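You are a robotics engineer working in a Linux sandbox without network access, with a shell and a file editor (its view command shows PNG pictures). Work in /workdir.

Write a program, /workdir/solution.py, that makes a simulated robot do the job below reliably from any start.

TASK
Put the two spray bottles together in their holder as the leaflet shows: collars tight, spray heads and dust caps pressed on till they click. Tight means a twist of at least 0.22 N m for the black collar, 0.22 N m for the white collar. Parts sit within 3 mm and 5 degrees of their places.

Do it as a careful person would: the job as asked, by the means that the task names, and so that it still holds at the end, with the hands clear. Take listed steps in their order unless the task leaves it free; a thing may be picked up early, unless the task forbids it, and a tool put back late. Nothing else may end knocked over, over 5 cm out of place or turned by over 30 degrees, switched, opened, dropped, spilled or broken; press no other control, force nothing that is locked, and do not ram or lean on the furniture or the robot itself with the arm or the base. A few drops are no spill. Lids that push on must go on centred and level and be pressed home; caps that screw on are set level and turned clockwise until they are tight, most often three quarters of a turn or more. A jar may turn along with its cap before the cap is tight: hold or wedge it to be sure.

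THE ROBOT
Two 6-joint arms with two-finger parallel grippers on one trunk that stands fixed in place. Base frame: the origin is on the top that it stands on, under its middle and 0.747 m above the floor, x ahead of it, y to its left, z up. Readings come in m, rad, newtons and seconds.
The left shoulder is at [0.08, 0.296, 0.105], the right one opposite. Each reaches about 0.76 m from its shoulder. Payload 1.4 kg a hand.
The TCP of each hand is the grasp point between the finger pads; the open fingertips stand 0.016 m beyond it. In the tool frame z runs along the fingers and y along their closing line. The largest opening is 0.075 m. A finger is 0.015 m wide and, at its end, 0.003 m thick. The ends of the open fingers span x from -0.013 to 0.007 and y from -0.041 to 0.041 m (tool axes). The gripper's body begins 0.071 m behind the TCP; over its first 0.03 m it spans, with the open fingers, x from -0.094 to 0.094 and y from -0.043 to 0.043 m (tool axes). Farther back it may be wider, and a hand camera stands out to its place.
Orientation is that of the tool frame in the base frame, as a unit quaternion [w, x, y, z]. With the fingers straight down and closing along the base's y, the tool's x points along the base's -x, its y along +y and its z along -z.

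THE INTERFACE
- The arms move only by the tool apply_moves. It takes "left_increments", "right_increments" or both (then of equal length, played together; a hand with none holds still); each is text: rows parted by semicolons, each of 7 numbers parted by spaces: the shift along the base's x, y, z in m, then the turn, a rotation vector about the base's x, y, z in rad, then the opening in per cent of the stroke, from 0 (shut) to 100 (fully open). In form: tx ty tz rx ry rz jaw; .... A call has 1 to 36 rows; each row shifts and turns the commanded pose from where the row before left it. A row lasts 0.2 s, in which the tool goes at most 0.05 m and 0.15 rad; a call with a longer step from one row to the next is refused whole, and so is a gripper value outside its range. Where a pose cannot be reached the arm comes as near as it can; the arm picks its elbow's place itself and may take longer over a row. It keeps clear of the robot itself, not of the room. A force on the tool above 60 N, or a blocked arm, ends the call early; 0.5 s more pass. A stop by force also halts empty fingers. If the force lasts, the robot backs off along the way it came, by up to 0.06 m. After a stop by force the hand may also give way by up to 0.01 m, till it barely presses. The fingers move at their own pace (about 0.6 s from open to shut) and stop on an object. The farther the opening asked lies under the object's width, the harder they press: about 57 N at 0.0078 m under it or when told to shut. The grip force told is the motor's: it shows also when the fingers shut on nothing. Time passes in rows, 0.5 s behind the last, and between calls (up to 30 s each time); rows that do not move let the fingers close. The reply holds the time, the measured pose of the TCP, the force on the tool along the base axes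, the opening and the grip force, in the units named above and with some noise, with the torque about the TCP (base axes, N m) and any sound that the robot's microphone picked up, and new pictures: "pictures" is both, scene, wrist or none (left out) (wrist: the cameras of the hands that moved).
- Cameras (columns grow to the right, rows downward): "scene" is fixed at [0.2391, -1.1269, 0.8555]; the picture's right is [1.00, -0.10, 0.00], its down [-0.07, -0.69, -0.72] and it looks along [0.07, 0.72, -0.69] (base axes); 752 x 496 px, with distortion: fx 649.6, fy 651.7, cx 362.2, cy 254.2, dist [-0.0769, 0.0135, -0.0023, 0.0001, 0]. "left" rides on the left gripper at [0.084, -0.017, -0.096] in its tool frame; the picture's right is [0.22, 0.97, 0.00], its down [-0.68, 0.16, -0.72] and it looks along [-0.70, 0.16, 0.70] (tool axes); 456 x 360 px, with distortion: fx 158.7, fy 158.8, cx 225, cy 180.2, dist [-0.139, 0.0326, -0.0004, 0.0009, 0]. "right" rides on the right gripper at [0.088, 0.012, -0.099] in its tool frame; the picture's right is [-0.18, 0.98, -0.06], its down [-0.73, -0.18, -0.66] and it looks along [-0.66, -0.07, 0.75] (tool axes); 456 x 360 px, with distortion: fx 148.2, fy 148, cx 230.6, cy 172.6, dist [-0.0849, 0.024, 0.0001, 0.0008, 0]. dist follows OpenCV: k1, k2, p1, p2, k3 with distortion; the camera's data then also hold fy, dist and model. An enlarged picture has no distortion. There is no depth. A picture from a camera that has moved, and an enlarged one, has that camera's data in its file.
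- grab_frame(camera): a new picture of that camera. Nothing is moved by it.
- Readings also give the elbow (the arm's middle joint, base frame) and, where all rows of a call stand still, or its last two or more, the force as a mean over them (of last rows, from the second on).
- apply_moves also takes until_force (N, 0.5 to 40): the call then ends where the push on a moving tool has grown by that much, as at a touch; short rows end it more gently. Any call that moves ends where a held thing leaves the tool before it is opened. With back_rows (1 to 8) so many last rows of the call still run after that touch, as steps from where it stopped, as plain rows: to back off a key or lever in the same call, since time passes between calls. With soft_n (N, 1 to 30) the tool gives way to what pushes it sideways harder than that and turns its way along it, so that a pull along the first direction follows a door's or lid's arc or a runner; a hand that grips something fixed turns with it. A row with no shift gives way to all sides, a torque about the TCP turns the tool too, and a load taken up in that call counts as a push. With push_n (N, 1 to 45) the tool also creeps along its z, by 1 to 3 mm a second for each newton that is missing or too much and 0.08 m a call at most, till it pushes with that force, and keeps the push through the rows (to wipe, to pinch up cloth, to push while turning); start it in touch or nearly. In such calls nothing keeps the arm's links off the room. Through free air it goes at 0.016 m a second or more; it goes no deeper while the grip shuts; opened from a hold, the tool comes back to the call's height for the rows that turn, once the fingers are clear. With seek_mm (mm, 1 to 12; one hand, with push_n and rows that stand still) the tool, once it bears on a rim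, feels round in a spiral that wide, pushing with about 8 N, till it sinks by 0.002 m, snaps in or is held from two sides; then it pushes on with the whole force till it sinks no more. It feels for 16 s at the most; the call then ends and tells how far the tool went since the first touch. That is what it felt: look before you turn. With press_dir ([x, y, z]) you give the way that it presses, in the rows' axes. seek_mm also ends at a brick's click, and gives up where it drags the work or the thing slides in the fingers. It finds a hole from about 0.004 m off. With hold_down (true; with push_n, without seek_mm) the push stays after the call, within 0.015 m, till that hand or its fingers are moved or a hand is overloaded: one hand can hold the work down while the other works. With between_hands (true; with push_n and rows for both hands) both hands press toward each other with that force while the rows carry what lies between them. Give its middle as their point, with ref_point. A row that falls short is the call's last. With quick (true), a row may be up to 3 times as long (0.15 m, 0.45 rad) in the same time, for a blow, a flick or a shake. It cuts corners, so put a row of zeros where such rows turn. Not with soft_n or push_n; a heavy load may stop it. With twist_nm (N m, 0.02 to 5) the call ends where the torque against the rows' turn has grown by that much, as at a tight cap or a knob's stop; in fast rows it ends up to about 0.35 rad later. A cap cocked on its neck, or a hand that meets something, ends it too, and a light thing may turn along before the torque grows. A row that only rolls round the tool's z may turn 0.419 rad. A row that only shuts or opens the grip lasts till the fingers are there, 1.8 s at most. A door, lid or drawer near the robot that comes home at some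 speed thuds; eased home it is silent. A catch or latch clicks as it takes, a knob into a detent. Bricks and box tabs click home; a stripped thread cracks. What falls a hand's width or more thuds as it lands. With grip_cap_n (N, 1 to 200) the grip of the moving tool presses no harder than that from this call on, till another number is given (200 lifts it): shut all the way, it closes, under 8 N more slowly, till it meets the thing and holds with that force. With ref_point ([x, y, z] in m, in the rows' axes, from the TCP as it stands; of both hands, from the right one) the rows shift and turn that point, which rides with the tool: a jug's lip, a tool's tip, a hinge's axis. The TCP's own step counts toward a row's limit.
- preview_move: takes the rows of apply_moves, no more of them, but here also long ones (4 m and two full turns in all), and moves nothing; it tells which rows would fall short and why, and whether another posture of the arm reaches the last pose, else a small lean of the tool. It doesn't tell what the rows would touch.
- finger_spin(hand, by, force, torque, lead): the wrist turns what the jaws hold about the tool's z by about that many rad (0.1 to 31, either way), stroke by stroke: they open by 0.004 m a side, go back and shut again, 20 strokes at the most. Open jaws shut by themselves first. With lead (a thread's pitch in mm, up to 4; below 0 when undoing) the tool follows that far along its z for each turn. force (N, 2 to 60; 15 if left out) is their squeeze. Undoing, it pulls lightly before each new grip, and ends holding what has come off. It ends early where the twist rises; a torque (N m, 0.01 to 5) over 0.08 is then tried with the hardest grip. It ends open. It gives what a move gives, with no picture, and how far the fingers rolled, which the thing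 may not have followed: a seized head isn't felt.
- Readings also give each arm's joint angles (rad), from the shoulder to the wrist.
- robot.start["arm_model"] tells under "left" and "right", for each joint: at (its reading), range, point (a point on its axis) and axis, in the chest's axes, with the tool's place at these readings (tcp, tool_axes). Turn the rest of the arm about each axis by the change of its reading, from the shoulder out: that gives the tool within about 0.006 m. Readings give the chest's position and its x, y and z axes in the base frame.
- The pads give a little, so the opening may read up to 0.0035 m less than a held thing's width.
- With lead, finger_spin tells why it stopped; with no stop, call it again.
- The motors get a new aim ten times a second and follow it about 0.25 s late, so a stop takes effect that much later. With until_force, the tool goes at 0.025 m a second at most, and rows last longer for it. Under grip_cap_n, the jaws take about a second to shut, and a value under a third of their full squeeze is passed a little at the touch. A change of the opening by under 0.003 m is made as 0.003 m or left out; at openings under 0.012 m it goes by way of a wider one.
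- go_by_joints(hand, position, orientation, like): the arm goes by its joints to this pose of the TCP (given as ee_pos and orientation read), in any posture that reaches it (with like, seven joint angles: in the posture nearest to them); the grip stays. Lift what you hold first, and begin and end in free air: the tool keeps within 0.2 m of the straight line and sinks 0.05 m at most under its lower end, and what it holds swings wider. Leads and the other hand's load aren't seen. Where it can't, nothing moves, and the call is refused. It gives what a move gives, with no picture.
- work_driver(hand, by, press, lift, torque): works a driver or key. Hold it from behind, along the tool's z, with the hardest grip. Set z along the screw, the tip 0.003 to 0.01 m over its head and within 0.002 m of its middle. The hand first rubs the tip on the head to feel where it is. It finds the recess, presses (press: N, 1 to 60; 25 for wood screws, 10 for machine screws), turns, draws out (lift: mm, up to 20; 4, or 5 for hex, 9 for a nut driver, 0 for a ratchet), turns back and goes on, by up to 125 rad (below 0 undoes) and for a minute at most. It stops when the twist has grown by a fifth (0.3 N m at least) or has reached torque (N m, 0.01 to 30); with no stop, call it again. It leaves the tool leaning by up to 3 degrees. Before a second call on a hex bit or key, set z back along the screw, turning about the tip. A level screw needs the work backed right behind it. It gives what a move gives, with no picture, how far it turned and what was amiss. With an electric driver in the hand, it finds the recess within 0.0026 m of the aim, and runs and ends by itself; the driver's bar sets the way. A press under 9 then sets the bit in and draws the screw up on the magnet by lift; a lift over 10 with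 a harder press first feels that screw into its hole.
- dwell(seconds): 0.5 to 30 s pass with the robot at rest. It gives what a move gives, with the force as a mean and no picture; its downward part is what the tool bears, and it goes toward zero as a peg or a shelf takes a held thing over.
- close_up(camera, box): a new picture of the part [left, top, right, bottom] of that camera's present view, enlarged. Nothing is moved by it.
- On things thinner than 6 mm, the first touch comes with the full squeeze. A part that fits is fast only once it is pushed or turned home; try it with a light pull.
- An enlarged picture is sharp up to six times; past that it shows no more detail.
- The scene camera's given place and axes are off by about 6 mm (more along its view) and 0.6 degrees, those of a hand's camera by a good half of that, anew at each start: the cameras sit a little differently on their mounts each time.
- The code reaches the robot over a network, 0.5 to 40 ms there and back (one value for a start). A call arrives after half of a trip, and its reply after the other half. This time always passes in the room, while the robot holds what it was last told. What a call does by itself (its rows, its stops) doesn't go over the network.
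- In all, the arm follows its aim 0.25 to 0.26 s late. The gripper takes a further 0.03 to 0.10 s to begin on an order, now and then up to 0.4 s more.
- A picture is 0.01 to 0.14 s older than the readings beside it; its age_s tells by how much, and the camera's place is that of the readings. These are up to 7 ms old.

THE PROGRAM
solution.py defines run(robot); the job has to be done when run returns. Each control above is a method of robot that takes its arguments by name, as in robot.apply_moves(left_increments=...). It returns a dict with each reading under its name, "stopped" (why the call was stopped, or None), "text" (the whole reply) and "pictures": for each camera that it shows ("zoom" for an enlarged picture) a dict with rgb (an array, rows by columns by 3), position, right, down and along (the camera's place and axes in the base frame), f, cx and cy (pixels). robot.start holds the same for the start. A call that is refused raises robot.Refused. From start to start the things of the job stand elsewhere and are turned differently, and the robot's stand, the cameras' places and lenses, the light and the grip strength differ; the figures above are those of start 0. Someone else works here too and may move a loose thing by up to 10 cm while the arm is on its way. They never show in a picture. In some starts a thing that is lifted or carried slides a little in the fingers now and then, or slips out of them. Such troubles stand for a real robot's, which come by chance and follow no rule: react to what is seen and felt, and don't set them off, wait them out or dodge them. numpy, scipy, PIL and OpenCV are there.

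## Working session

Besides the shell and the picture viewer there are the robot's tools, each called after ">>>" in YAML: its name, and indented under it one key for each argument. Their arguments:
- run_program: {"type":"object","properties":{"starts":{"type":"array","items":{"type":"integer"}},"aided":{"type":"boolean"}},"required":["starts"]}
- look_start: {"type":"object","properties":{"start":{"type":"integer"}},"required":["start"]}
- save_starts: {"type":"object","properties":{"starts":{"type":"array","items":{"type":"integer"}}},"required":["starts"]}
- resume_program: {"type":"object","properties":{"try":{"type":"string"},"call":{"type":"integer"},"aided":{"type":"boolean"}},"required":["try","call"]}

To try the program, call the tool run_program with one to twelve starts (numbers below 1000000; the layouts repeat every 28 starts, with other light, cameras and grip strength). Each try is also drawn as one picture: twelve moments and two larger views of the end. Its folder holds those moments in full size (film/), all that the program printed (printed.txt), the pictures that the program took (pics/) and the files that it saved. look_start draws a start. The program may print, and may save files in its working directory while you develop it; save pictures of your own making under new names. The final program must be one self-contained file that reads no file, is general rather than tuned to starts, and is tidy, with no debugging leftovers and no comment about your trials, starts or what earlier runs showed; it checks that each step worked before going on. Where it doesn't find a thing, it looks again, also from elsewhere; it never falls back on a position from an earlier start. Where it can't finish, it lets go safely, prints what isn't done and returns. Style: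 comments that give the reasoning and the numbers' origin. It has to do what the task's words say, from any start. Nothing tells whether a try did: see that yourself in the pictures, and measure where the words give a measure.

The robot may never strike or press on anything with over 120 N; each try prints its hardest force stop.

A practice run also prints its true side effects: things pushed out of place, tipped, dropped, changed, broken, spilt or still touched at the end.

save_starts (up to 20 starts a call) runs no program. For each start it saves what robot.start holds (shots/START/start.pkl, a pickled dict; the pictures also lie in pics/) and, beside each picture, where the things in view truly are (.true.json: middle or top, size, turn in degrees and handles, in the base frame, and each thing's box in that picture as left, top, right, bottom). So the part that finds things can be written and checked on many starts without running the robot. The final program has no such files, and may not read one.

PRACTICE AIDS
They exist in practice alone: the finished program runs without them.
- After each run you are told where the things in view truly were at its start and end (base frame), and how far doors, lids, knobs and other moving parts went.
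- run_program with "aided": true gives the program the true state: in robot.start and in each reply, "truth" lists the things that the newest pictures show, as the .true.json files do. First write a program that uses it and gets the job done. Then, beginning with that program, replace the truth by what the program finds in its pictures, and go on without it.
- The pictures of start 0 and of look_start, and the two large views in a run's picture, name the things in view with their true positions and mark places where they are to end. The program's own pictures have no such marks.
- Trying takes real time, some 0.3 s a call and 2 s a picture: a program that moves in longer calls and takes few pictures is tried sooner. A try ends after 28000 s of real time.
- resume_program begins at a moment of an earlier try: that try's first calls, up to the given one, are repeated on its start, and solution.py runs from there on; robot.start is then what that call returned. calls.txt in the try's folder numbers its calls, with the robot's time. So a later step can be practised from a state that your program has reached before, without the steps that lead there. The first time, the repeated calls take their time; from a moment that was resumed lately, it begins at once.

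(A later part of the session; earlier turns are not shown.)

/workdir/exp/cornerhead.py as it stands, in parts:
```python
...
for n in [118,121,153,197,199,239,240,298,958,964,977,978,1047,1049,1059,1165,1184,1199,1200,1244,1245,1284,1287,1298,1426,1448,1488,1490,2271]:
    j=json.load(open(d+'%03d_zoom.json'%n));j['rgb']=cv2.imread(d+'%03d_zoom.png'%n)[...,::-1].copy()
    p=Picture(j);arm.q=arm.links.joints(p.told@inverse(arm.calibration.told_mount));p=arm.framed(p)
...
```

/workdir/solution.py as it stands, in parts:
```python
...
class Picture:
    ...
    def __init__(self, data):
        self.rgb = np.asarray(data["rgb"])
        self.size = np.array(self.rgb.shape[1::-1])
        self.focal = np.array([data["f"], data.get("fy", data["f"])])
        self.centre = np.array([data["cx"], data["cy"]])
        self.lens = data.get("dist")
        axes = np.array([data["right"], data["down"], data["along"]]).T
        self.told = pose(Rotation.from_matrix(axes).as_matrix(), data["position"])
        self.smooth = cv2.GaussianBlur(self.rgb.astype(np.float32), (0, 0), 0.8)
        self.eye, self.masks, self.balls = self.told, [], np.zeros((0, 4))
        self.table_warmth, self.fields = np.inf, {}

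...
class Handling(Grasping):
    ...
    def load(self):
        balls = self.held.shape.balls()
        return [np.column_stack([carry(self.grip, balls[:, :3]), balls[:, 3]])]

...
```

View /workdir/pics/m.png

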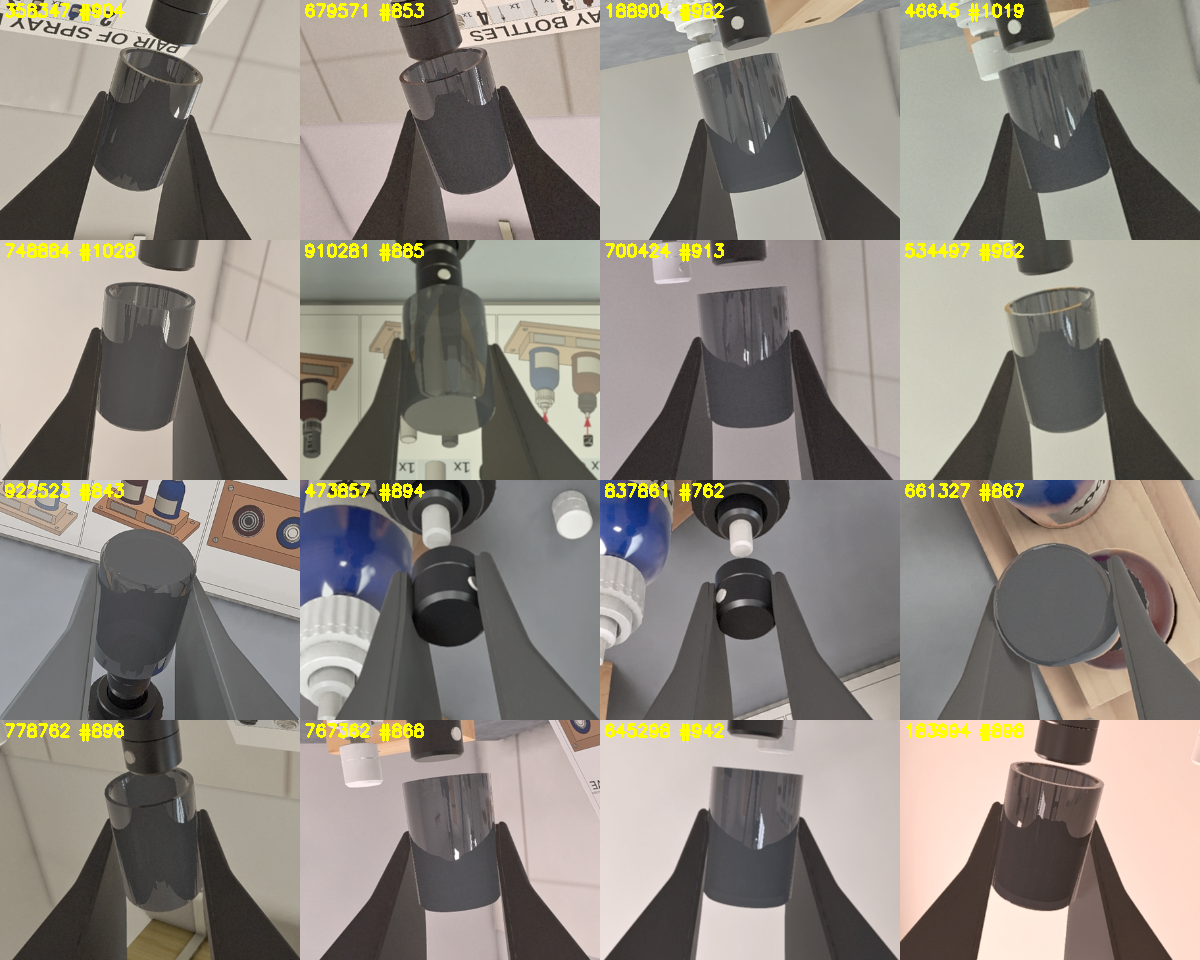

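```bash
cd /workdir && python - <<'EOF'
import cv2,numpy as np,glob,json
A={473857:((.261,-.314,.048),897,1000),837861:((.246,-.243,.047),765,870),661327:((.308,-.283,.053),765,868)}
rows=[]
for s,(a,lo,hi) in A.items():
    d=glob.glob('runs/055_start%d/pics/'%s)[0];P=np.array(a)+[0,0,0.07];ims=[]
    for n in range(lo,hi):
        for f in glob.glob(d+'%03d_zoom.json'%n):
            j=json.load(open(f));v=P-np.array(j['position']);z=v@j['along'];im=cv2.imread(f[:-4]+'png');h,w=im.shape[:2]
            u,r=j['cx']+j['f']*(v@j['right'])/z,j['cy']+j['f']*(v@j['down'])/z
            if z>0.05 and 0<u<w and 0<r<h:
                im=cv2.resize(im,(240,200));cv2.putText(im,'%d #%d'%(s,n),(4,16),0,0.5,(0,255,255),2);ims.append(im)
    rows.append(np.hstack((ims+[ims[0]*0]*5)[:5]))
cv2.imwrite('pics/m.png',(255*(np.vstack(rows)/255.)**0.65).astype(np.uint8))
EOF
```

```text
(no output)
```

View /workdir/pics/m.png

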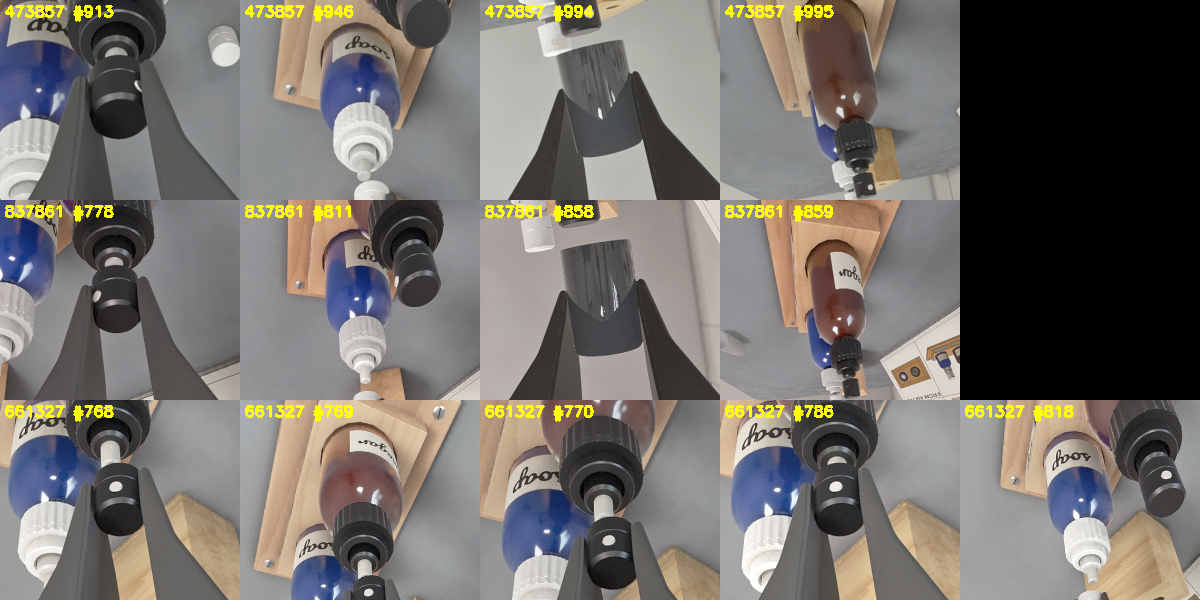

